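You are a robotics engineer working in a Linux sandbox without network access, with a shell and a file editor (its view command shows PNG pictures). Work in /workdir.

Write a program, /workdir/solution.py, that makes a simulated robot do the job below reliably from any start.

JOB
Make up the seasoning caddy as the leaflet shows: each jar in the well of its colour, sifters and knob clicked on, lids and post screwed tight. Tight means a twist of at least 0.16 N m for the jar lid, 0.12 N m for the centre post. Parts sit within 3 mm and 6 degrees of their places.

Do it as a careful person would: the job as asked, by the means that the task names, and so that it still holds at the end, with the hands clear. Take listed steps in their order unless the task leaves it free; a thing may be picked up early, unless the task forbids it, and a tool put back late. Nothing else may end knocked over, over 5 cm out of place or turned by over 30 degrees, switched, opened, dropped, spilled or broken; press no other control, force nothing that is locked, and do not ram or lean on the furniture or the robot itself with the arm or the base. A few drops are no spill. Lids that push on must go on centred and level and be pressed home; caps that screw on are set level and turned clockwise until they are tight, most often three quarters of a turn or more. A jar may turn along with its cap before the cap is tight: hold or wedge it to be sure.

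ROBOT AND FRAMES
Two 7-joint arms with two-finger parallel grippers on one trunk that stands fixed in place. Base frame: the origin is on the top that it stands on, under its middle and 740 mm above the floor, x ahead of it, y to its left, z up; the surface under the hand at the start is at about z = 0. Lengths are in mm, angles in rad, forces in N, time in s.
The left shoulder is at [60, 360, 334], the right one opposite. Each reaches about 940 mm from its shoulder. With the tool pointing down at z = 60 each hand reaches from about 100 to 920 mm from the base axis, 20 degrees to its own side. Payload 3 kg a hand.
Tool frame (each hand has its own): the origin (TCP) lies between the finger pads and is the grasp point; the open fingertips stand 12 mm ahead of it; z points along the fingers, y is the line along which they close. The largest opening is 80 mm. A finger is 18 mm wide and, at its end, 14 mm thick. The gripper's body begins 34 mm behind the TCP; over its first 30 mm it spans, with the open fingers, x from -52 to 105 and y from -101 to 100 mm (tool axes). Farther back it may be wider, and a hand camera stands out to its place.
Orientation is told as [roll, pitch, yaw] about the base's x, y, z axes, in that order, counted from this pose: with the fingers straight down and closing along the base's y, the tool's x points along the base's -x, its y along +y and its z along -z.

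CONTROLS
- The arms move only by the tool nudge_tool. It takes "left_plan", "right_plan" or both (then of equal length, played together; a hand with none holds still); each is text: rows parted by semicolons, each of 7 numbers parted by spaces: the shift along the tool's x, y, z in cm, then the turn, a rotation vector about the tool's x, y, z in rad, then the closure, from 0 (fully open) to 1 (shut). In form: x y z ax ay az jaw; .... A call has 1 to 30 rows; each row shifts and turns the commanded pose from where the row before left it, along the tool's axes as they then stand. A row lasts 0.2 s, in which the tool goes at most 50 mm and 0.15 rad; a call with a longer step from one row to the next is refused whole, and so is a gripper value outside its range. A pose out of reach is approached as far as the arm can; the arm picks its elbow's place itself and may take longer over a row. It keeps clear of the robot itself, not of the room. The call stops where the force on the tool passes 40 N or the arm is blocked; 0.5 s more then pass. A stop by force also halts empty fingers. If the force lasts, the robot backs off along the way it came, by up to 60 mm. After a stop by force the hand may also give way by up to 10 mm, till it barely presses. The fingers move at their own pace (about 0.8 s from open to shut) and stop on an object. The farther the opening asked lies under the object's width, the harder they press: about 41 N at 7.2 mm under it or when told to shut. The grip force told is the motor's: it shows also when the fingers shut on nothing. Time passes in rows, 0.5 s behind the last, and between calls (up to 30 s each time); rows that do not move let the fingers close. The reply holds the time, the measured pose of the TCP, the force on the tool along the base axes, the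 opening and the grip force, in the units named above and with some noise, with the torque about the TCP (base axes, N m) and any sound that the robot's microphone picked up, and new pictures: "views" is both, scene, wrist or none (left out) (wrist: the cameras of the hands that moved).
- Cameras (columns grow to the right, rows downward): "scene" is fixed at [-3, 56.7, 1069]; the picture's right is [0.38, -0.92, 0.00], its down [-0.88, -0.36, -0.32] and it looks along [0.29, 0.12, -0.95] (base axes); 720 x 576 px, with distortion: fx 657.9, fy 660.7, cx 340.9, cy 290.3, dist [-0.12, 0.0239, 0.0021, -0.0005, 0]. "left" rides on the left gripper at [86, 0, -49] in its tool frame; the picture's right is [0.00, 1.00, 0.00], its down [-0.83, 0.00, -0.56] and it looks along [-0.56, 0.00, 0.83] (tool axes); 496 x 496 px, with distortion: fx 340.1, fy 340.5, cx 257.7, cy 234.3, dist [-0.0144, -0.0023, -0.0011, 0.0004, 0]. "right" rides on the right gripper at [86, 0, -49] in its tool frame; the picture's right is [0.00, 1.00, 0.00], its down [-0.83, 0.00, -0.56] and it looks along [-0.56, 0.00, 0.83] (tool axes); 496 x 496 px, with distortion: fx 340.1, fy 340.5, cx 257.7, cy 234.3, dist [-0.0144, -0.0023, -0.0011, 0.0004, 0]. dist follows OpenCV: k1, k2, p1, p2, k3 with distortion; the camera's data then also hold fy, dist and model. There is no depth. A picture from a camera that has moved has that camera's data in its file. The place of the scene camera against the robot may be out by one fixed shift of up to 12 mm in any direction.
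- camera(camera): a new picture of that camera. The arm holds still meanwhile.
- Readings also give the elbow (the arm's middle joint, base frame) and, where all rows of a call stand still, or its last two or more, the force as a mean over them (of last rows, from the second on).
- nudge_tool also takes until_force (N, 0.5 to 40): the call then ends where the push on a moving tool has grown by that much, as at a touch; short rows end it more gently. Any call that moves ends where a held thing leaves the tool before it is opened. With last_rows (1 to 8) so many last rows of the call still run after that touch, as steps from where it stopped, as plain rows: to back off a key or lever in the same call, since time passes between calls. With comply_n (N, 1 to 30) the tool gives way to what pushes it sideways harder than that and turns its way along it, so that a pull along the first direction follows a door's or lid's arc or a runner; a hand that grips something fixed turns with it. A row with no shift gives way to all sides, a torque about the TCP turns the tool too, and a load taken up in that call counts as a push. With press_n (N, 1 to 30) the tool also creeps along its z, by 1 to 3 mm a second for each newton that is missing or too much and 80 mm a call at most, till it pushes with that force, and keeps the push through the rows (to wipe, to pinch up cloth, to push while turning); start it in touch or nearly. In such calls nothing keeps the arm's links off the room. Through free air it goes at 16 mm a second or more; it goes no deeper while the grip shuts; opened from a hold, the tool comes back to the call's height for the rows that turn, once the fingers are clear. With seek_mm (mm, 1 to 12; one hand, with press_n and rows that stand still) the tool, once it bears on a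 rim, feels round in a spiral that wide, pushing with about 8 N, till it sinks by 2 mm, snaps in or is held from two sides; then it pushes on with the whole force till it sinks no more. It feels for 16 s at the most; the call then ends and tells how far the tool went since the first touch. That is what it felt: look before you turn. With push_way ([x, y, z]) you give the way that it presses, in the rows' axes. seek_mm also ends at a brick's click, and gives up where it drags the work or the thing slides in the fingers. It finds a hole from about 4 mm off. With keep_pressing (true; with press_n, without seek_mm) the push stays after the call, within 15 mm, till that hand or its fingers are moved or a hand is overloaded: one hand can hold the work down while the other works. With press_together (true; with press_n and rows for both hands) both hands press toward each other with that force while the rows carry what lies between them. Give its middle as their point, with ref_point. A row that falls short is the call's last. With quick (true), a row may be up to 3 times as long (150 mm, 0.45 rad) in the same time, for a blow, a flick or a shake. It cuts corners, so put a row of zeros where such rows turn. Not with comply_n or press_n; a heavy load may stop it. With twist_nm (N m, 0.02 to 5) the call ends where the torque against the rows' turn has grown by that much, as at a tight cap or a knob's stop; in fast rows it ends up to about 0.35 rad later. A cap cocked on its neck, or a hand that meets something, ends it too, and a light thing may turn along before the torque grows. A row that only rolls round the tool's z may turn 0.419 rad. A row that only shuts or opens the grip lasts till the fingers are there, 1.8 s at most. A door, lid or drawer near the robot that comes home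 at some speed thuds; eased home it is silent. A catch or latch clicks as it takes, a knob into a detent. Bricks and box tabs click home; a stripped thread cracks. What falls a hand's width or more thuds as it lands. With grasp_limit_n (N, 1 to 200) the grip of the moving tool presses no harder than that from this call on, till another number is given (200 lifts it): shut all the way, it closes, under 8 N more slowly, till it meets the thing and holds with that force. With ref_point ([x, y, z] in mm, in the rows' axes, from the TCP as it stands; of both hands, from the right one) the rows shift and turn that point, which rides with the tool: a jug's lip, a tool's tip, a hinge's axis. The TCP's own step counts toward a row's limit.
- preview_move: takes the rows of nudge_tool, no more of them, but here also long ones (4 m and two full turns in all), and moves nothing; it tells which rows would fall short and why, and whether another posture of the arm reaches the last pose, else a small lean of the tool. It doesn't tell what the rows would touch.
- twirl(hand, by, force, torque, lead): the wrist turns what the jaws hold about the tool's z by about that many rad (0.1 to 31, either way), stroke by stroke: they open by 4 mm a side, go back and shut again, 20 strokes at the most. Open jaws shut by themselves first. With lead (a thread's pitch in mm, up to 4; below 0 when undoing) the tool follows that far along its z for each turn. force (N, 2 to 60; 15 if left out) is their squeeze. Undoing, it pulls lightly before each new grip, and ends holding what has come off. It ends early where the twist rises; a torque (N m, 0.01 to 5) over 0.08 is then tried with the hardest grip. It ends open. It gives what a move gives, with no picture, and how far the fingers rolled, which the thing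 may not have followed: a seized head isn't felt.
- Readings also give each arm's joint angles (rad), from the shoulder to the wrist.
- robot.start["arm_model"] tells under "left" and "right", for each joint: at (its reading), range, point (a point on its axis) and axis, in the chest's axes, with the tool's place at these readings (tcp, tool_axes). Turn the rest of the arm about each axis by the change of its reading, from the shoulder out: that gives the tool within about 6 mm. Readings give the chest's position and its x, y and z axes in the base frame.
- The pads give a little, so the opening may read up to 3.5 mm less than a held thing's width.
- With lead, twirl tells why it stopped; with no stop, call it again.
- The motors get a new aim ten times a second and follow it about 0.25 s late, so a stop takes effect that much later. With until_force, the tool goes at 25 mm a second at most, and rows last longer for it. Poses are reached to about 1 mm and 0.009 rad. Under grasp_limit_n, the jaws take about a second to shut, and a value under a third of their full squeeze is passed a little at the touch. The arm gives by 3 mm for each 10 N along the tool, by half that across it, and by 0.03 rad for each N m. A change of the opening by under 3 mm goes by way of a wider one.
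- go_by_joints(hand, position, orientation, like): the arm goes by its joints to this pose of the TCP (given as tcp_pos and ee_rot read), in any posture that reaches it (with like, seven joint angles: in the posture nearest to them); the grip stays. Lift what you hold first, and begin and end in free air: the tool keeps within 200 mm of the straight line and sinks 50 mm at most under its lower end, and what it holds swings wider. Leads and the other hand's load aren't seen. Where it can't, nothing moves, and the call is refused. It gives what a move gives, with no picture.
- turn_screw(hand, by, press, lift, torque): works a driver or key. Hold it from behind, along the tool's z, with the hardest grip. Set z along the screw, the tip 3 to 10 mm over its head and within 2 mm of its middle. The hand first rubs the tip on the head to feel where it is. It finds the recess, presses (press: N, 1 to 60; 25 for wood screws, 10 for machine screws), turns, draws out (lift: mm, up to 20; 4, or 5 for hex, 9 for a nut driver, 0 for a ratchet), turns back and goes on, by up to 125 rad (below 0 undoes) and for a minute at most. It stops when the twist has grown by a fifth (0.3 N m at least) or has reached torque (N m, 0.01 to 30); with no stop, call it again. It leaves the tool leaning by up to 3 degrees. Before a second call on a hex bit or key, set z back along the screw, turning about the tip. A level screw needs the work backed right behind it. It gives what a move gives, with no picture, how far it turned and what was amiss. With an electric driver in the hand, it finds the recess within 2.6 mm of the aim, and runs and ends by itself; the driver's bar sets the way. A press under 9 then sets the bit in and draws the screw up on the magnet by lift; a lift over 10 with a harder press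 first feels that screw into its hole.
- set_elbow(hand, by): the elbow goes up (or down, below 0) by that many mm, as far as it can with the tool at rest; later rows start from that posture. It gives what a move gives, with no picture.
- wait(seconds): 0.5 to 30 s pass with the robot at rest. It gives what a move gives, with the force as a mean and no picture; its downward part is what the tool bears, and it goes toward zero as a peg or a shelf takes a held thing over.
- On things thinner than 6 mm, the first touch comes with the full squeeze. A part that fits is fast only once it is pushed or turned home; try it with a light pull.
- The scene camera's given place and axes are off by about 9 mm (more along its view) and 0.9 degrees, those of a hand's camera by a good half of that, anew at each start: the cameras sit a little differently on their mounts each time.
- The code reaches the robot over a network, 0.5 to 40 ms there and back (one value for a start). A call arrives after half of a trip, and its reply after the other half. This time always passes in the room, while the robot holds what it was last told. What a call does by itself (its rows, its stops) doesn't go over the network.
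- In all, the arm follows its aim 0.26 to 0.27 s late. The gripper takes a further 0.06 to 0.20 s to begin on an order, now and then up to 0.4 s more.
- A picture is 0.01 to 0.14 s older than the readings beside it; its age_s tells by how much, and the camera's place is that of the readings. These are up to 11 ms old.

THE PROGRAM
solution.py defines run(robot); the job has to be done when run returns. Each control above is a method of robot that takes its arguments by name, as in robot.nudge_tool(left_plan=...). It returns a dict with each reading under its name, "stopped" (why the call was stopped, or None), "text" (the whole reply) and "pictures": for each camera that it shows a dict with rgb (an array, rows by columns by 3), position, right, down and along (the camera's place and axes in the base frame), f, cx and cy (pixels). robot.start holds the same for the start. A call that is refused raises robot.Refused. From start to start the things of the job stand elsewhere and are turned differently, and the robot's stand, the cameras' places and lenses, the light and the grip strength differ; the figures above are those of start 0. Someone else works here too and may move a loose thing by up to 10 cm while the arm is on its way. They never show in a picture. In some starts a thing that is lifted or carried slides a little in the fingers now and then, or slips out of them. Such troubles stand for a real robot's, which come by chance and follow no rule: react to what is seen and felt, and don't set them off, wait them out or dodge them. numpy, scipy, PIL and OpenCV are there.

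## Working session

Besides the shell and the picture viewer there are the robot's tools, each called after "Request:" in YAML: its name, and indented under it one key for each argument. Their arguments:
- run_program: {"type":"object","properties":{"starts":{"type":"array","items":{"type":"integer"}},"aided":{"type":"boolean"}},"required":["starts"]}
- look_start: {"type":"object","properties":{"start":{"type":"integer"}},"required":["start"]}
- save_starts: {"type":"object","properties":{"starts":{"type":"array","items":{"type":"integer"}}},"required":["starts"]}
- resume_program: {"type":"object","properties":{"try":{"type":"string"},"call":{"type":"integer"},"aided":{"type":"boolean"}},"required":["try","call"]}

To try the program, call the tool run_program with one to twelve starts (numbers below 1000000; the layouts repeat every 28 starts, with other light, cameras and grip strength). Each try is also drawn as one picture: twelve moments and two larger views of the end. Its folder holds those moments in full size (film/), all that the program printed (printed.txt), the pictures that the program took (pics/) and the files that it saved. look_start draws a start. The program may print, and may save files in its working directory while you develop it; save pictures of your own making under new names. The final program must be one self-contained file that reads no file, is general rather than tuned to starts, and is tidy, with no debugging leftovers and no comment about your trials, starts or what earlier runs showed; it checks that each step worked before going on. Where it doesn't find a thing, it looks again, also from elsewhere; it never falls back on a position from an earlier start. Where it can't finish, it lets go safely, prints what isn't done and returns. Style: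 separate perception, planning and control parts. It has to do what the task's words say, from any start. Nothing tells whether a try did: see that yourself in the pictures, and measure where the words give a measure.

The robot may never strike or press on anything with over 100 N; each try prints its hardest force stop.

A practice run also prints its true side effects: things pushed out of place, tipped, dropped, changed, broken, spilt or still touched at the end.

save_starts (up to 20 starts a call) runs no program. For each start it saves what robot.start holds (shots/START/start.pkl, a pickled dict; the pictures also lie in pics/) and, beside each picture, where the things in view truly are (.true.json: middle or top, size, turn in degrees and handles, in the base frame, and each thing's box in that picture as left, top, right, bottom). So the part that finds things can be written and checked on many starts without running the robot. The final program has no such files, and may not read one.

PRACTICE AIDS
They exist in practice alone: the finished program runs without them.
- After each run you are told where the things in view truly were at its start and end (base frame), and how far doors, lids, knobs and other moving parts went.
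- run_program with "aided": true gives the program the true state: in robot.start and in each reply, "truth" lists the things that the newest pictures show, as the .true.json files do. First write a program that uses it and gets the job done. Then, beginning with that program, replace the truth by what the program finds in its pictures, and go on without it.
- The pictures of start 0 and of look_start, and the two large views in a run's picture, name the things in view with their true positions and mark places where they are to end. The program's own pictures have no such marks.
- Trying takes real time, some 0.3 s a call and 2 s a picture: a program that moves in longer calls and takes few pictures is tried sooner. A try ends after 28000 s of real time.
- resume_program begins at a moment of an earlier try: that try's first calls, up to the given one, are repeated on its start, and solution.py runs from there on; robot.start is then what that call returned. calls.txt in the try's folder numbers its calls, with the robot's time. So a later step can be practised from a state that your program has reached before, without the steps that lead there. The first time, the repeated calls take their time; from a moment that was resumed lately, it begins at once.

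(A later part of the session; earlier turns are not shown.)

```bash
cd /workdir; wc -l src/*.py dev/*.py; cat mk.sh dryall.sh; ls runs | tail -5
```

```text
   135 src/s0_head.py
   193 src/s1_shapes.py
   201 src/s2a_view.py
   117 src/s2b_colour.py
   112 src/s2c_table.py
   141 src/s2d_parts.py
   190 src/s2e_scene.py
   316 src/s3_arm.py
    28 src/s4a_look.py
   320 src/s4b_plan.py
    98 src/s5_rig.py
   353 src/s6_skills.py
   107 src/s7_job.py
    47 dev/c1.py
     1 dev/cfg.py
    69 dev/collect.py
    94 dev/ctl0.py
    70 dev/dry.py
     8 dev/hooks.py
    23 dev/j1.py
    30 dev/k0.py
    63 dev/kin.py
    13 dev/l0.py
    19 dev/lib.py
    13 dev/m1.py
    14 dev/mont.py
    45 dev/p0.py
    27 dev/p1.py
    54 dev/p2.py
    11 dev/p3.py
    30 dev/p4.py
    37 dev/p5.py
    13 dev/p6.py
    20 dev/p7.py
    22 dev/p8.py
    28 dev/p9.py
    11 dev/q1.py
    14 dev/q2.py
    12 dev/q3.py
    12 dev/q4.py
     7 dev/q5.py
    12 dev/q6.py
    24 dev/rec.py
    19 dev/scenes.py
     9 dev/sheet.py
    16 dev/t1.py
    19 dev/t2.py
    16 dev/t3.py
    15 dev/t4.py
    18 dev/t5.py
   113 dev/tail.py
    13 dev/v0.py
    47 dev/v1.py
    38 dev/why.py
  3477 total
#!/bin/sh
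cd /workdir; cat src/s*.py > solution.py; [ "$1" = dev ] && cat dev/tail.py >> solution.py; python -m py_compile solution.py && wc -l solution.py
export OMP_NUM_THREADS=1 OPENBLAS_NUM_THREADS=1; cd /workdir; echo "$@" | tr ' ' '\n' | xargs -P2 -I{} sh -c 'python -m dev.dry {} > /tmp/dry{}.txt 2>&1'; for n in "$@"; do uniq /tmp/dry$n.txt | grep -v "made up\|given up"; done
013_start9
014_start23
014_start24
014_start25
014_start26
```

```bash
cd /workdir; cat src/s0_head.py src/s1_shapes.py
```

```text
"""Make up the seasoning caddy: jars into their wells, then sifters, lids, centre post and knob.

Lengths are in mm, angles in rad, forces in N.  A pose is a 4 x 4 matrix in the base frame.  A part's own
frame has its origin in the middle of its foot and z along its axis.
"""
import heapq
from dataclasses import dataclass, field
from functools import lru_cache, partial
from itertools import product
from typing import NamedTuple

import cv2
import numpy as np
from scipy import ndimage
from scipy.optimize import least_squares
from scipy.spatial import cKDTree
from scipy.spatial.transform import Rotation

HANDS = ("left", "right")
UP = np.array([0.0, 0.0, 1.0])
TURN = 2 * np.pi


class Trouble(Exception):
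    """A step did not work out; the caller may look again and try another way."""


# ======================================================================================================
# Geometry
# ======================================================================================================

def _spin(angle, i, j):
    angle = np.asarray(angle, float)
    pose = np.zeros(angle.shape + (4, 4)) + np.eye(4)
    pose[..., i, i] = pose[..., j, j] = np.cos(angle)
    pose[..., j, i] = np.sin(angle)
    pose[..., i, j] = -np.sin(angle)
    return pose


def rot_x(angle):
    return _spin(angle, 1, 2)


def rot_y(angle):
    return _spin(angle, 2, 0)


def rot_z(angle):
    return _spin(angle, 0, 1)


def shift(vector):
    vector = np.asarray(vector, float)
    pose = np.zeros(vector.shape[:-1] + (4, 4)) + np.eye(4)
    pose[..., :3, 3] = vector
    return pose


def twist(vector):
    """The pose of a shift (first three numbers) with a rotation vector (last three)."""
    vector = np.asarray(vector, float)
    pose = shift(vector[..., :3])
    pose[..., :3, :3] = Rotation.from_rotvec(vector[..., 3:]).as_matrix()
    return pose


def untwist(pose):
    return np.concatenate([pose[..., :3, 3], Rotation.from_matrix(pose[..., :3, :3]).as_rotvec()], -1)


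def inverse(pose):
    return np.linalg.inv(pose)


def place(pose, points):
    """Points (n, 3) carried by one pose or by a stack of poses."""
    return points @ np.swapaxes(pose[..., :3, :3], -1, -2) + pose[..., None, :3, 3]


def carry_balls(pose, balls):
    """The same for balls, which are rows of x, y, z and radius."""
    centres = place(pose, balls[:, :3])
    return np.concatenate([centres, np.broadcast_to(balls[:, 3:], centres.shape[:-1] + (1,))], -1)


def balls_at(points, radius):
    return np.c_[points, np.full(len(points), radius)]


def about(point, motion):
    """A motion given in base axes, with its turn made about a point."""
    return shift(point) @ motion @ shift(-np.asarray(point))


def length(vectors):
    return np.linalg.norm(vectors, axis=-1)


def unit(vectors):
    return vectors / np.maximum(length(vectors), 1e-9)[..., None]


def wrap(angle):
    return (angle + np.pi) % TURN - np.pi


def lean(pose):
    """How far a pose's z axis is from pointing up."""
    return np.arccos(np.clip(pose[..., 2, 2], -1, 1))


def angle_between(first, second):
    return length(untwist(inverse(first) @ second)[..., 3:])


def turned_onto(axis, goal):
    """The least turn that brings one direction onto another."""
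    normal = np.cross(axis, goal)
    return twist(np.r_[0, 0, 0, unit(normal) * np.arctan2(length(normal), axis @ goal)])


def grid(*axes):
    return np.stack(np.meshgrid(*axes, indexing="ij"), -1).reshape(-1, len(axes)).astype(float)


TOOL_DOWN = np.diag([-1.0, 1.0, -1.0, 1.0])


def pose_from_reading(position, angles):
    return shift(position) @ rot_z(angles[2]) @ rot_y(angles[1]) @ rot_x(angles[0]) @ TOOL_DOWN


def angles_of(tool):
    return Rotation.from_matrix((tool @ TOOL_DOWN)[:3, :3]).as_euler("xyz")


# ======================================================================================================
# The parts
# ======================================================================================================

COLOURS = ("red", "yellow", "green", "purple", "blue")      # anticlockwise round the caddy
WELL_CIRCLE, WELL_HALF, WELL_FLOOR, CADDY_TOP = 72.0, 22.8, 10.0, 27.9


def rounded_square(points, half, corner):
    """Signed distance of points from a square with rounded corners; a circle if `corner` equals `half`."""
    beyond = abs(points[..., :2]) - np.asarray(half - corner)[..., None]
    return length(np.maximum(beyond, 0)) + np.minimum(beyond.max(-1), 0) - corner


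class Shape:
    """A solid of stacked rings, sampled into coloured patches and into edges.

    A ring is (z, half width, corner radius or None if round, sharp, material up to the next ring); they
    run from the middle of the foot outwards, up, and in to the middle of the top.
    """

    SIDES = 40

    def __init__(self, rings):
        sizes, sharp, materials = [], [], []
        for ring, after in zip(rings, rings[1:] + rings[-1:]):
            first, last = (np.array([z, half, corner or half]) for z, half, corner, *_ in (ring, after))
            steps = int(length((last - first)[:2]) / 7) + 1
            sizes += list(np.linspace(first, last, steps + 1)[:-1])
            sharp += [ring[3]] + [False] * (steps - 1)
            materials += [ring[4]] * steps
        z, half, corner = np.array(sizes).T[..., None]
        outer = np.flatnonzero(half > 1e-6)
        self.profile = [values[outer, 0] for values in (z + 1e-4 * np.arange(len(z))[:, None], half, corner)]
        self.height, self.half_width = z.max(), half.max()
        self.square = bool((corner < half).any())
        levels = np.linspace(0, self.height, int(self.height / 8) + 3)[1:-1]
        self.balls = np.c_[levels[:, None] * UP, np.interp(levels, *self.profile[:2]) * (1.2 if self.square else 1.03)]

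        angle = np.arange(self.SIDES) * TURN / self.SIDES
        outward, radius = np.c_[np.cos(angle), np.sin(angle)], half + 0 * angle
        for _ in range(8):
            radius = radius - rounded_square(radius[..., None] * outward, half, corner)
        mesh = np.dstack([radius[..., None] * outward, z + 0 * angle])
        beside = np.roll(mesh, -1, 1)
        faces = np.cross(beside[1:] - mesh[:-1], mesh[1:] - beside[:-1]) / 2
        normals = unit(faces)
        chosen = grid(range(len(faces)), range(self.SIDES)).sum(1) % 3 == 0
        self.points = ((mesh + beside)[:-1] + (mesh + beside)[1:]).reshape(-1, 3)[chosen] / 4
        self.areas = 3 * faces.reshape(-1, 3)[chosen]
        self.materials = np.repeat(materials[:-1], self.SIDES)[chosen]
        self.cloud = mesh[outer].reshape(-1, 3)

        along_rings = [mesh[1:-1], beside[1:-1], normals[:-1], normals[1:]]
        across_rings = [mesh[:-1], mesh[1:], normals, np.roll(normals, 1, 1)]
        self.edges = np.concatenate([np.stack(e, 2).reshape(-1, 4, 3) for e in (along_rings, across_rings)])
        self.sharp = np.r_[np.repeat(sharp[1:-1], self.SIDES), np.zeros(normals[..., 0].size, bool)]

    def mark(self, corners, step=6.0):
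        """Adds the outline of something level that is seen from above."""
        for first, second in zip(corners, np.roll(corners, -1, 0)):
            ends = np.linspace(first, second, int(length(second - first) / step) + 2)
            self.edges = np.concatenate([self.edges, [[a, b, UP, UP] for a, b in zip(ends, ends[1:])]])
            self.sharp = np.r_[self.sharp, np.ones(len(ends) - 1, bool)]

    def keep_edges(self, chosen):
        self.edges, self.sharp = self.edges[chosen], self.sharp[chosen]

    def paint(self, points, area, material):
        """Adds level patches of another material."""
        self.points = np.concatenate([self.points, points])
        self.areas = np.concatenate([self.areas, np.tile(UP * area / len(points), (len(points), 1))])
        self.materials = np.r_[self.materials, [material] * len(points)]

    def contains(self, points, skin):
        """Whether points lie deeper than `skin` inside."""
        z = points[..., 2]
        half, corner = (np.interp(z + skin, self.profile[0], sizes) for sizes in self.profile[1:])
        return (rounded_square(points, half, corner) < -skin) & (z > skin) & (z < self.height - skin)


def jar_shape(colour):
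    spice = colour + " spice"
    return Shape([(0, 0, None, False, spice), (0, 20, 4, False, spice), (1.5, 21.6, 5, False, spice),
                  (33, 21.9, 5, True, colour), (66.3, 21.9, 5, True, spice), (74, 21.3, 5, False, spice),
                  (81, 18.2, None, False, "glass"), (82.3, 19.5, None, False, "glass"),
                  (87.6, 19.1, None, False, "glass"), (90.3, 17.2, None, False, "glass"),
                  (95.4, 17.1, None, True, "glass"), (95.4, 15, None, False, spice), (95.4, 0, None, False, spice)])


def turned_shape(*bands, sharp=()):
    """A round solid from bands of a material and its pairs of height and radius; `sharp` pairs are creases."""
    return Shape([(*pair, None, pair in sharp, material) for material, *pairs in bands for pair in pairs])


def well_pose(colour):
    """Where a jar stands in the caddy's frame."""
    return rot_z(COLOURS.index(colour) * TURN / 5) @ shift([WELL_CIRCLE, 0, WELL_FLOOR])


def caddy_shape():
    shape = turned_shape(("wood", (0, 0), (0, 112.7), (CADDY_TOP, 112.7), (CADDY_TOP, 3), (40, 3), (40, 0)))
    shape.points, shape.areas, shape.materials = shape.points[:0], shape.areas[:0], shape.materials[:0]
    shape.keep_edges(length(shape.edges[:, 0, :2]) < 4)
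    balls = grid(np.arange(-108, 109, 9), np.arange(-108, 109, 9), [CADDY_TOP - 5], [6.5])
    shape.balls = balls[length(balls[:, :2]) < 108]
    square, top = np.array([[1, 1, 0], [-1, 1, 0], [-1, -1, 0], [1, -1, 0]]), CADDY_TOP - WELL_FLOOR
    for colour in COLOURS:
        well = well_pose(colour)
        shape.mark(place(well, square * WELL_HALF + [0, 0, top]))
        shape.mark(place(well, square * [5, 17, 0] + [31, 0, top]))
        shape.paint(place(well, grid([-14, -5, 5, 14], [-14, -5, 5, 14], [3])), 1400, colour)
        shape.paint(place(well, grid([29, 33], [-12, 0, 12], [top])), 340, colour)
    return shape


def sifter_shape():
    """Its side lies in shade, so only the rim and the middle hole count as edges."""
    shape = turned_shape(("shade", (0, 0), (0, 19.2)), ("white", (7.3, 19.4), (8.6, 18.6), (8.6, 0)),
                         sharp=[(7.3, 19.4)])
    shape.keep_edges(shape.edges[:, 0, 2] > 6)
    shape.mark(place(rot_z(np.arange(8) * TURN / 8), np.array([[2.0, 0, 8.6]]))[:, 0])
    return shape


SHAPES = {
    "caddy": caddy_shape(),
    "sifter": sifter_shape(),
    "lid": turned_shape(("black", (0, 0), (0, 23.5), (20.6, 22.3), (20.6, 0)), sharp=[(20.6, 22.3)]),
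    "post": turned_shape(("brown", (0, 0), (0, 17), (6, 17), (8.2, 11), (125.3, 10.9)),
                         ("steel", (125.3, 6), (135.5, 5.9), (136.5, 4.5), (136.5, 0)), sharp=[(125.3, 10.9)]),
    "knob": turned_shape(("hole", (0, 0)), ("brown", (0, 6.3), (0, 16), (12, 19), (16, 19), (20, 18.2), (24, 15.5),
                                            (27, 9.5), (29, 0)), sharp=[(0, 6.3)]),
    **{colour + " jar": jar_shape(colour) for colour in COLOURS}}
NEEDED = {**{name: 1 for name in SHAPES}, "sifter": 5, "lid": 5}


@dataclass(eq=False)
class Part:
    name: str
    pose: np.ndarray
    sights: list = field(default_factory=list)      # views, with depth pictures, of it where it is now
    base: "Part" = None                             # what it is mounted on

    @property
    def shape(self):
        return SHAPES[self.name]

    @property
    def kind(self):
        return self.name.split()[-1]

    @property
    def middle(self):
        return place(self.pose, UP[None] * self.shape.height / 2)[0]

    @property
    def stands(self):
        return lean(self.pose) < 1e-3

    def cloud(self):
        return place(self.pose, self.shape.cloud)

    def balls(self):
        return carry_balls(self.pose, self.shape.balls)

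    def stack(self):
        """This part and all that it is mounted on, from the top down."""
        return [self] + (self.base.stack() if self.base else [])


@dataclass(eq=False)
class Seat:
    """Where a part of some name belongs."""
    name: str
    base: Part
    offset: np.ndarray

    @property
    def pose(self):
        return self.base.pose @ self.offset


def seats_for(kind, parts):
    """The seats for one kind of part on what is mounted so far."""
    base_kind, height = {"jar": ("caddy", 0), "sifter": ("jar", 89.0), "lid": ("sifter", -10.0),
                         "post": ("caddy", CADDY_TOP), "knob": ("post", 125.4)}[kind]
    bases = [part for part in parts if part.kind == base_kind and part.stack()[-1].kind == "caddy"]
    if kind == "jar":
        return [Seat(colour + " jar", base, well_pose(colour)) for base in bases for colour in COLOURS]
    return [Seat(kind, base, shift(UP * height)) for base in bases]
```

```bash
cd /workdir; cat src/s4b_plan.py
```

```text
# ======================================================================================================
# Planning: grasps, and which part goes where next
# ======================================================================================================

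WIDTH = {"jar": 43.6, "sifter": 38.0, "lid": 46.0, "post": 21.3, "knob": 37.2}          # between the pads
OPENING = {kind: width + 15 for kind, width in WIDTH.items()}
GRASP_HEIGHTS = {"jar": (70, 50, 30), "sifter": (13,), "lid": (15,), "post": (112, 80, 45), "knob": (19,)}
APPROACH, HOVER = 55.0, 42.0                # the hand comes from so far along its fingers; a load from so high
UPRIGHT_REACH = (312.0, 755.0)              # from a shoulder's axis, where the hand works well pointing down


class Grasp(NamedTuple):
    """A way to hold a part across its y axis: the TCP's height over its foot, the hand's tilt from its axis."""
    height: float
    tilt: float

    @property
    def tool(self):
        return shift(UP * self.height) @ rot_y(self.tilt) @ TOOL_DOWN


@lru_cache
def grasps_of(name, style):
    """The grasps of a part that leave it clear of the gripper's body.

    Styles: "fitting" for its seat; "wide" and "low" to stand it up; "across" to leave it lying; "foot" if it
    is upside down.  Only a jar goes to its seat in a tilted hand.
    """
    shape, heights = SHAPES[name], GRASP_HEIGHTS[name.split()[-1]]
    heights, tilts = {
        "fitting": (heights[:1], np.arange(-2, 3) * 0.2 if shape.square else [0.0]),
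        "wide": (heights[:1], np.arange(-5, 6) * 0.2),
        "low": (heights, np.arange(-8, 9) * 0.15),
        "across": (heights, [way * (np.pi / 2 + 0.3 * step) for way in (1, -1) for step in range(-3, 4)]),
        "foot": ([shape.height - heights[0]], np.pi + np.arange(-5, 6) * 0.2)}[style]
    grasps = [Grasp(*pair) for pair in product(heights, tilts)]
    return [grasp for grasp in grasps if place(inverse(grasp.tool), shape.cloud)[:, 2].min() > -31]


def fingertips(tools, opening):
    return place(tools, grid([-9, 9], np.array([-12, 0, 0, 12]) + np.array([-1, -1, 1, 1]) * opening / 2, [12]))


def clear_of_floor(tools, part):
    """Tool poses lifted until the open fingertips stay above what the part lies on."""
    lowest = fingertips(tools, OPENING[part.kind])[..., 2].min(-1)
    return shift(np.maximum(0, max(part.cloud()[:, 2].min(), 0) + 1 - lowest)[..., None] * UP) @ tools


def straight(tool, offset, steps=4):
    """Tool poses along a shift given in base axes."""
    return shift(np.linspace(0, 1, steps + 1)[1:, None] * offset) @ tool


def beyond_reach(points, hands=HANDS):
    """By how much places lie outside the rings in which the hands work pointing down, or too near an arm's foot."""
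    radii = {hand: length(points[..., :2] - SHOULDER[hand][:2]) for hand in HANDS}
    outside = np.min([np.maximum(UPRIGHT_REACH[0] - radii[h], radii[h] - UPRIGHT_REACH[1]) for h in hands], 0)
    return np.maximum(0, np.maximum(outside, 205 - np.minimum(*radii.values())))


@dataclass(eq=False)
class Hold:
    """One hand at a part that rests somewhere."""
    hand: str
    grasp: Grasp
    pose: np.ndarray            # the part's, turned by its symmetry to suit the grasp
    tool: np.ndarray
    joints: np.ndarray
    approach: np.ndarray        # the posture drawn back along the fingers
    exit: list                  # the shifts that take the part out of its place
    hover: np.ndarray           # the posture at their end
    cost: float


@dataclass(eq=False)
class Move:
    """A part to pick up, and where it is to go: a seat, a spot on the table, or the other hand."""
    part: Part
    pick: Hold
    put: Hold = None
    seat: Seat = None

    @property
    def cost(self):
        if not self.put:
            return self.pick.cost
        return self.pick.cost + self.put.cost + 0.2 * abs(self.pick.joints - self.put.joints).max()


def cheapest(options):
    return min(options, key=lambda option: option.cost, default=None)


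def paired(part, picks, puts, seat=None):
    return [Move(part, pick, put, seat) for pick in picks for put in puts if pick.grasp == put.grasp]


def way_out(room, joints, tool, part, cramped):
    """The shifts that free a gripped part, and the posture at their end; a cramped one may first go aside."""
    rise = HOVER * UP
    asides = place(rot_z(np.arange(8) * TURN / 8), np.array([[55, 0, BOARD + 2]]))[:, 0] if cramped else []
    for shifts in [[rise]] + [[aside, rise] for aside in sorted(asides, key=lambda aside: aside @ tool[:3, 2])]:
        motions = np.eye(4)[None]
        for offset in shifts:
            motions = np.concatenate([motions, straight(motions[-1], offset)])
        gaps = room.gap(carry_balls(motions, part.balls()))
        if gaps.min() > min(gaps[0] - 3, 0):
            path = room.free_path(joints, motions[1:] @ tool, WIDTH[part.kind])
            if len(path) == len(motions) - 1:
                return shifts, path[-1]
    return None


class Planner:
    """Chooses holds and moves for one arm at a time; the other one waits in its rest posture."""

    def __init__(self, scene, joints_of):
        self.scene, self.joints_of = scene, joints_of
        self.rest = dict.fromkeys(HANDS)
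        self.barred = {hand: [] for hand in HANDS}      # postures that have not worked out

    def room(self, hand, without=(), other_joints=None):
        other_joints = self.rest[other_hand(hand)] if other_joints is None else other_joints
        return Room(hand, self.scene.points(without), self.scene.walls, other_joints, self.barred[hand])

    def holds(self, hand, part, grasps, without, near=None, each=2, cramped=False):
        """The best ways, `each` for every grasp, in which a hand can be at a part and take it away.

        A cramped jar may be met askew; the pads then square it up.
        """
        if length(part.middle - SHOULDER[hand]) > 1020:
            return []
        room, opening = self.room(hand, without), OPENING[part.kind]
        if part.shape.square:
            ways = grid(np.arange(4) * TURN / 4, [0, 0.3, -0.3] if cramped else [0], range(len(grasps)))
        else:
            level_y = np.arctan2(part.pose[2, 1], part.pose[2, 0])
            ways = grid(level_y + np.arange(24) * TURN / 24, [0], range(len(grasps)))
        turns, skews, indices = ways[:, 0], ways[:, 1], ways[:, 2].astype(int)
        poses = part.pose @ rot_z(turns)
        exact = poses @ rot_z(skews) @ np.array([grasp.tool for grasp in grasps])[indices]
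        tools = clear_of_floor(exact, part)
        lift = (tools - exact)[:, 2, 3]
        usable = np.flatnonzero((lift < (4.5 if part.kind == "sifter" else 8)) & (tools[:, 2, 2] < -0.35))
        gaps = room.hand_gap(tools[usable, None] @ shift(-UP * np.linspace(0, APPROACH, 4)[:, None]), opening).min(1)
        usable, gaps = usable[gaps > 1.5], gaps[gaps > 1.5]
        tips = fingertips(tools, opening)
        on_board = tips[..., 2] < self.scene.table.lookup(ndimage.maximum_filter(self.scene.floor, 3), tips)
        costs, postures = room.best_postures(tools[usable], near)
        costs += np.maximum(0, 14 - gaps) / 4 + (6 * on_board.mean(1) + lift / 4 + 5 * (1 + tools[:, 2, 2])
                                                 + 8 * abs(tools[:, 2, 1]) + 10 * abs(skews))[usable]
        found = []
        for cost, joints, i in sorted(zip(costs, postures, usable), key=lambda option: option[0]):
            grasp, tool = grasps[indices[i]], tools[i]
            if np.isfinite(cost) and sum(hold.grasp == grasp for hold in found) < each and len(found) < 16:
                back = room.free_path(joints, straight(tool, -APPROACH * tool[:3, 2]), opening)
                out = len(back) == 4 and way_out(room, joints, tool, part, cramped)
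                if out:
                    found.append(Hold(hand, grasp, poses[i], tool, joints, back[-1], *out, cost + len(out[0])))
        return found

    def picks(self, hand, part, style, ignoring=(), **manner):
        without = [other for other in self.scene.parts if part in other.stack()] + list(ignoring)
        return self.holds(hand, part, grasps_of(part.name, style), without, self.joints_of(hand), **manner)

    def seat_holds(self, hand, seat):
        return self.holds(hand, Part(seat.name, seat.pose), grasps_of(seat.name, "fitting"), seat.base.stack(), each=4)

    def direct_moves(self, part, puts, ignoring=()):
        """The moves of a level part straight to a seat; `puts` maps a hand and a seat to its holds there."""
        moves = []
        for hand in HANDS if part.stands else ():
            seats = [seat for other, seat in puts if other == hand and seat.name == part.name]
            picks = self.picks(hand, part, "fitting", ignoring, each=3) if seats else []
            moves += [move for seat in seats for move in paired(part, picks, puts[hand, seat], seat)]
        return moves

    def spots(self, part, hand, room_needed, shunned):
        """Free spots, the handiest first, where a hand may leave a part."""
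        spots, room = self.scene.free_spots([part])
        cost = (beyond_reach(spots, [hand]) / 60 + beyond_reach(spots) / 20 - np.minimum(room, 110) / 40
                + length(spots - part.middle) / 500 + np.maximum(0, spots[:, 0] - 450) / 100
                + np.maximum(0, 290 - length(spots - shunned[:, None])).sum(0) / 50)
        usable = (room > room_needed) & (beyond_reach(spots) < 30)
        chosen = []
        for spot in spots[usable][np.argsort(cost[usable])]:
            if len(chosen) < 14 and all(length(spot - other) > 90 for other in chosen):
                chosen.append(spot)
        return chosen

    def table_holds(self, hand, part, grasps, useful=lambda there: True, lying=False, shunned=()):
        """Holds that leave a part on a free spot of the table, standing or lying, where it is of use."""
        for spot in self.spots(part, hand, 95 if lying else 56, np.array([self.scene.caddy.middle, *shunned])):
            poses = shift(spot) @ rot_z(np.arange(3 if part.shape.square else 1) * np.pi / 6)
            if lying:
                laid = shift(UP * part.shape.half_width) @ rot_y(np.pi / 2) @ shift(-UP * part.shape.height / 2)
                poses = shift(spot) @ rot_z(np.arange(8) * TURN / 8) @ laid
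            found = []
            for there in (Part(part.name, pose) for pose in poses):
                holds = self.holds(hand, there, grasps, [part])
                found += holds if holds and useful(there) else []
            if found:
                return found
        return []

    def relocation(self, part, useful=lambda there: True, shunned=()):
        """A move that stands an ill-placed part on a useful spot, or is a first step to that."""
        if part.pose[2, 2] < -0.5:
            return cheapest([Move(part, pick) for hand in HANDS for pick in self.picks(hand, part, "foot")])

        def can_be_stood_up(there):
            return any(self.picks(hand, there, "wide", [part]) for hand in HANDS)

        lies = part.kind in ("jar", "post") and lean(part.pose) > 0.8
        for style, cramped in [("wide", False), ("low", True)] + [("across", True)] * lies:
            moves, lying = [], style == "across"
            for hand in HANDS:
                picks = self.picks(hand, part, style, cramped=cramped)
                if picks:
                    puts = self.table_holds(hand, part, sorted({pick.grasp for pick in picks}),
                                            can_be_stood_up if lying else useful, lying, shunned)
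                    moves += paired(part, picks, puts)
            if moves:
                return cheapest(moves)
        return None

    def clearance(self, part):
        """A move that takes away a loose neighbour which keeps the hands from a part."""
        near = [other for other in self.scene.parts if other is not part and not other.base
                and other.kind != "caddy" and length(other.middle - part.middle) < 200]
        styles = ("foot",) if part.pose[2, 2] < -0.5 else ("low", "across")

        def ways(ignoring):
            return sum(len(self.picks(*way, ignoring, cramped=True)) for way in product(HANDS, [part], styles))

        as_it_is = ways(())
        for blockers in [[other] for other in near] + [near]:
            if ways(blockers) > as_it_is:
                moves = filter(None, (self.relocation(other, shunned=[part.middle]) for other in blockers))
                return cheapest(moves)
        return None

    def next_move(self, puts):
        """The best move of a loose part towards one of these seats, or None."""
        names = {seat.name for _, seat in puts}
        parts = [part for part in self.scene.parts if part.name in names and not part.base]
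        move = cheapest([move for part in parts for move in self.direct_moves(part, puts)])
        for part in parts:
            move = move or self.relocation(part, partial(self.direct_moves, puts=puts, ignoring=[part]))
        for part in parts:
            move = move or self.clearance(part)
        return move

    def handover(self, giver, name, grasp):
        """Where the other hand can take a part that is held by its foot: the postures of giver and taker."""
        taker, opening = other_hand(giver), OPENING[name.split()[-1]]
        x, y, z, yaw, roll = grid([330, 420, 510], [-80, 0, 80], [400, 470], [-0.6, 0, 0.6], np.arange(8) * TURN / 8).T
        poses = shift(np.c_[x, y, z]) @ rot_z(yaw) @ rot_x(np.sign(SHOULDER[giver][1]) * np.pi / 2) @ rot_z(roll)
        tools = {giver: poses @ grasp, taker: poses @ rot_z(np.pi / 2) @ grasps_of(name, "fitting")[0].tool}
        rooms = {hand: Room(hand, self.scene.points(), self.scene.walls, None, self.barred[hand]) for hand in HANDS}
        costs, joints = zip(*[rooms[hand].best_postures(tools[hand]) for hand in (giver, taker)])
        for i in np.argsort(sum(costs))[:40]:
            tool, beside_giver = tools[taker][i], self.room(taker, (), joints[0][i])
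            path = rooms[taker].free_path(joints[1][i], straight(tool, -90 * tool[:3, 2]), opening)
            if np.isfinite(sum(costs)[i]) and len(path) == 4 and beside_giver.arm_gap(path[-1]) > 0:
                return joints[0][i], path[-1]
        raise Trouble(f"the hands cannot meet to turn the {name} over")

    def free_turn(self, hand, seat, way, most):
        """How far the hand can turn about a seat's axis from where it is, clockwise if `way` is -1."""
        room, joints = self.room(hand, seat.base.stack()), self.joints_of(hand)
        tools = about(seat.pose[:3, 3], rot_z(way * np.arange(0.1, most + 0.15, 0.1))) @ room.arm.tool(joints)
        return max(0.1 * len(room.free_path(joints, tools, OPENING[seat.name])) - 0.1, 0)

    def caddy_shifts(self):
        """Straight shifts of the caddy through free room that bring its middle within reach, and no shift."""
        scene, centre = self.scene, self.scene.caddy.pose[:2, 3]
        things = np.r_[scene.points([part for part in scene.parts if scene.caddy in part.stack()]), STAND]
        tree = cKDTree(np.r_[things[things[:, 2] < 120], scene.table.cells[scene.floor.ravel() > 0]][:, :2])
        shifts = grid(np.arange(-120, 121, 8), np.arange(-120, 121, 8))
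        gaps = tree.query(centre + np.linspace(0, 1, 6)[:, None, None] * shifts)[0] - scene.caddy.shape.half_width
        free = gaps.min(0) > min(gaps[0, 0] - 1, 8)
        cost = beyond_reach(centre + shifts) + length(shifts) / 5 + np.maximum(0, 20 - gaps[-1]) / 2
        return [np.zeros(3)] + [np.r_[offset, 0] for offset in shifts[free][np.argsort(cost[free])[:7:3]]]

    def caddy_move(self, seats):
        """A way to turn and shift the caddy, by a jar without a lid, so that more of these seats come in reach.

        Returns the jar, the hold on it and the motions (base frame) to go through, or None.
        """
        caddy, places = self.scene.caddy, np.array([seat.pose[:3, 3] for seat in seats])
        places = np.r_[places, [caddy.pose[:3, 3]] * 2]
        carried = [part for part in self.scene.parts if caddy in part.stack()]
        lidded = [part.stack()[-2] for part in carried if part.kind == "lid"]

        def worth(motions):
            beyond = beyond_reach(place(motions, places))
            return (beyond == 0).sum(-1) - np.minimum(beyond, 150).sum(-1) / 400

        ways = []
        for offset, way in product(self.caddy_shifts(), (1, -1)):
            turns = about(caddy.pose[:3, 3] + offset, rot_z(way * np.arange(0.1, 3.5, 0.1))) @ shift(offset)
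            motions = np.concatenate([straight(np.eye(4), offset, int(length(offset) / 10) + 1), turns])
            ways.append((motions, worth(motions) - np.arange(len(motions)) / 100))
        best, option = worth(np.eye(4)) - 0.05, None
        for hand, jar in product(HANDS, [part for part in carried if part.kind == "jar" and part not in lidded]):
            room = self.room(hand, carried)
            for hold, (motions, values) in product(self.picks(hand, jar, "fitting", each=4), ways):
                values = values - hold.cost / 30
                if values.max() > best:
                    path = room.free_path(hold.joints, motions[:values.argmax() + 1] @ hold.tool, OPENING["jar"])
                    for end in np.argsort(-values[:len(path)])[:4]:
                        tool = motions[end] @ hold.tool
                        away = room.free_path(path[end], straight(tool, -APPROACH * tool[:3, 2]), OPENING["jar"])
                        if values[end] > best and len(away) == 4:
                            best, option = values[end], (jar, hold, motions[:end + 1])
        return option
```

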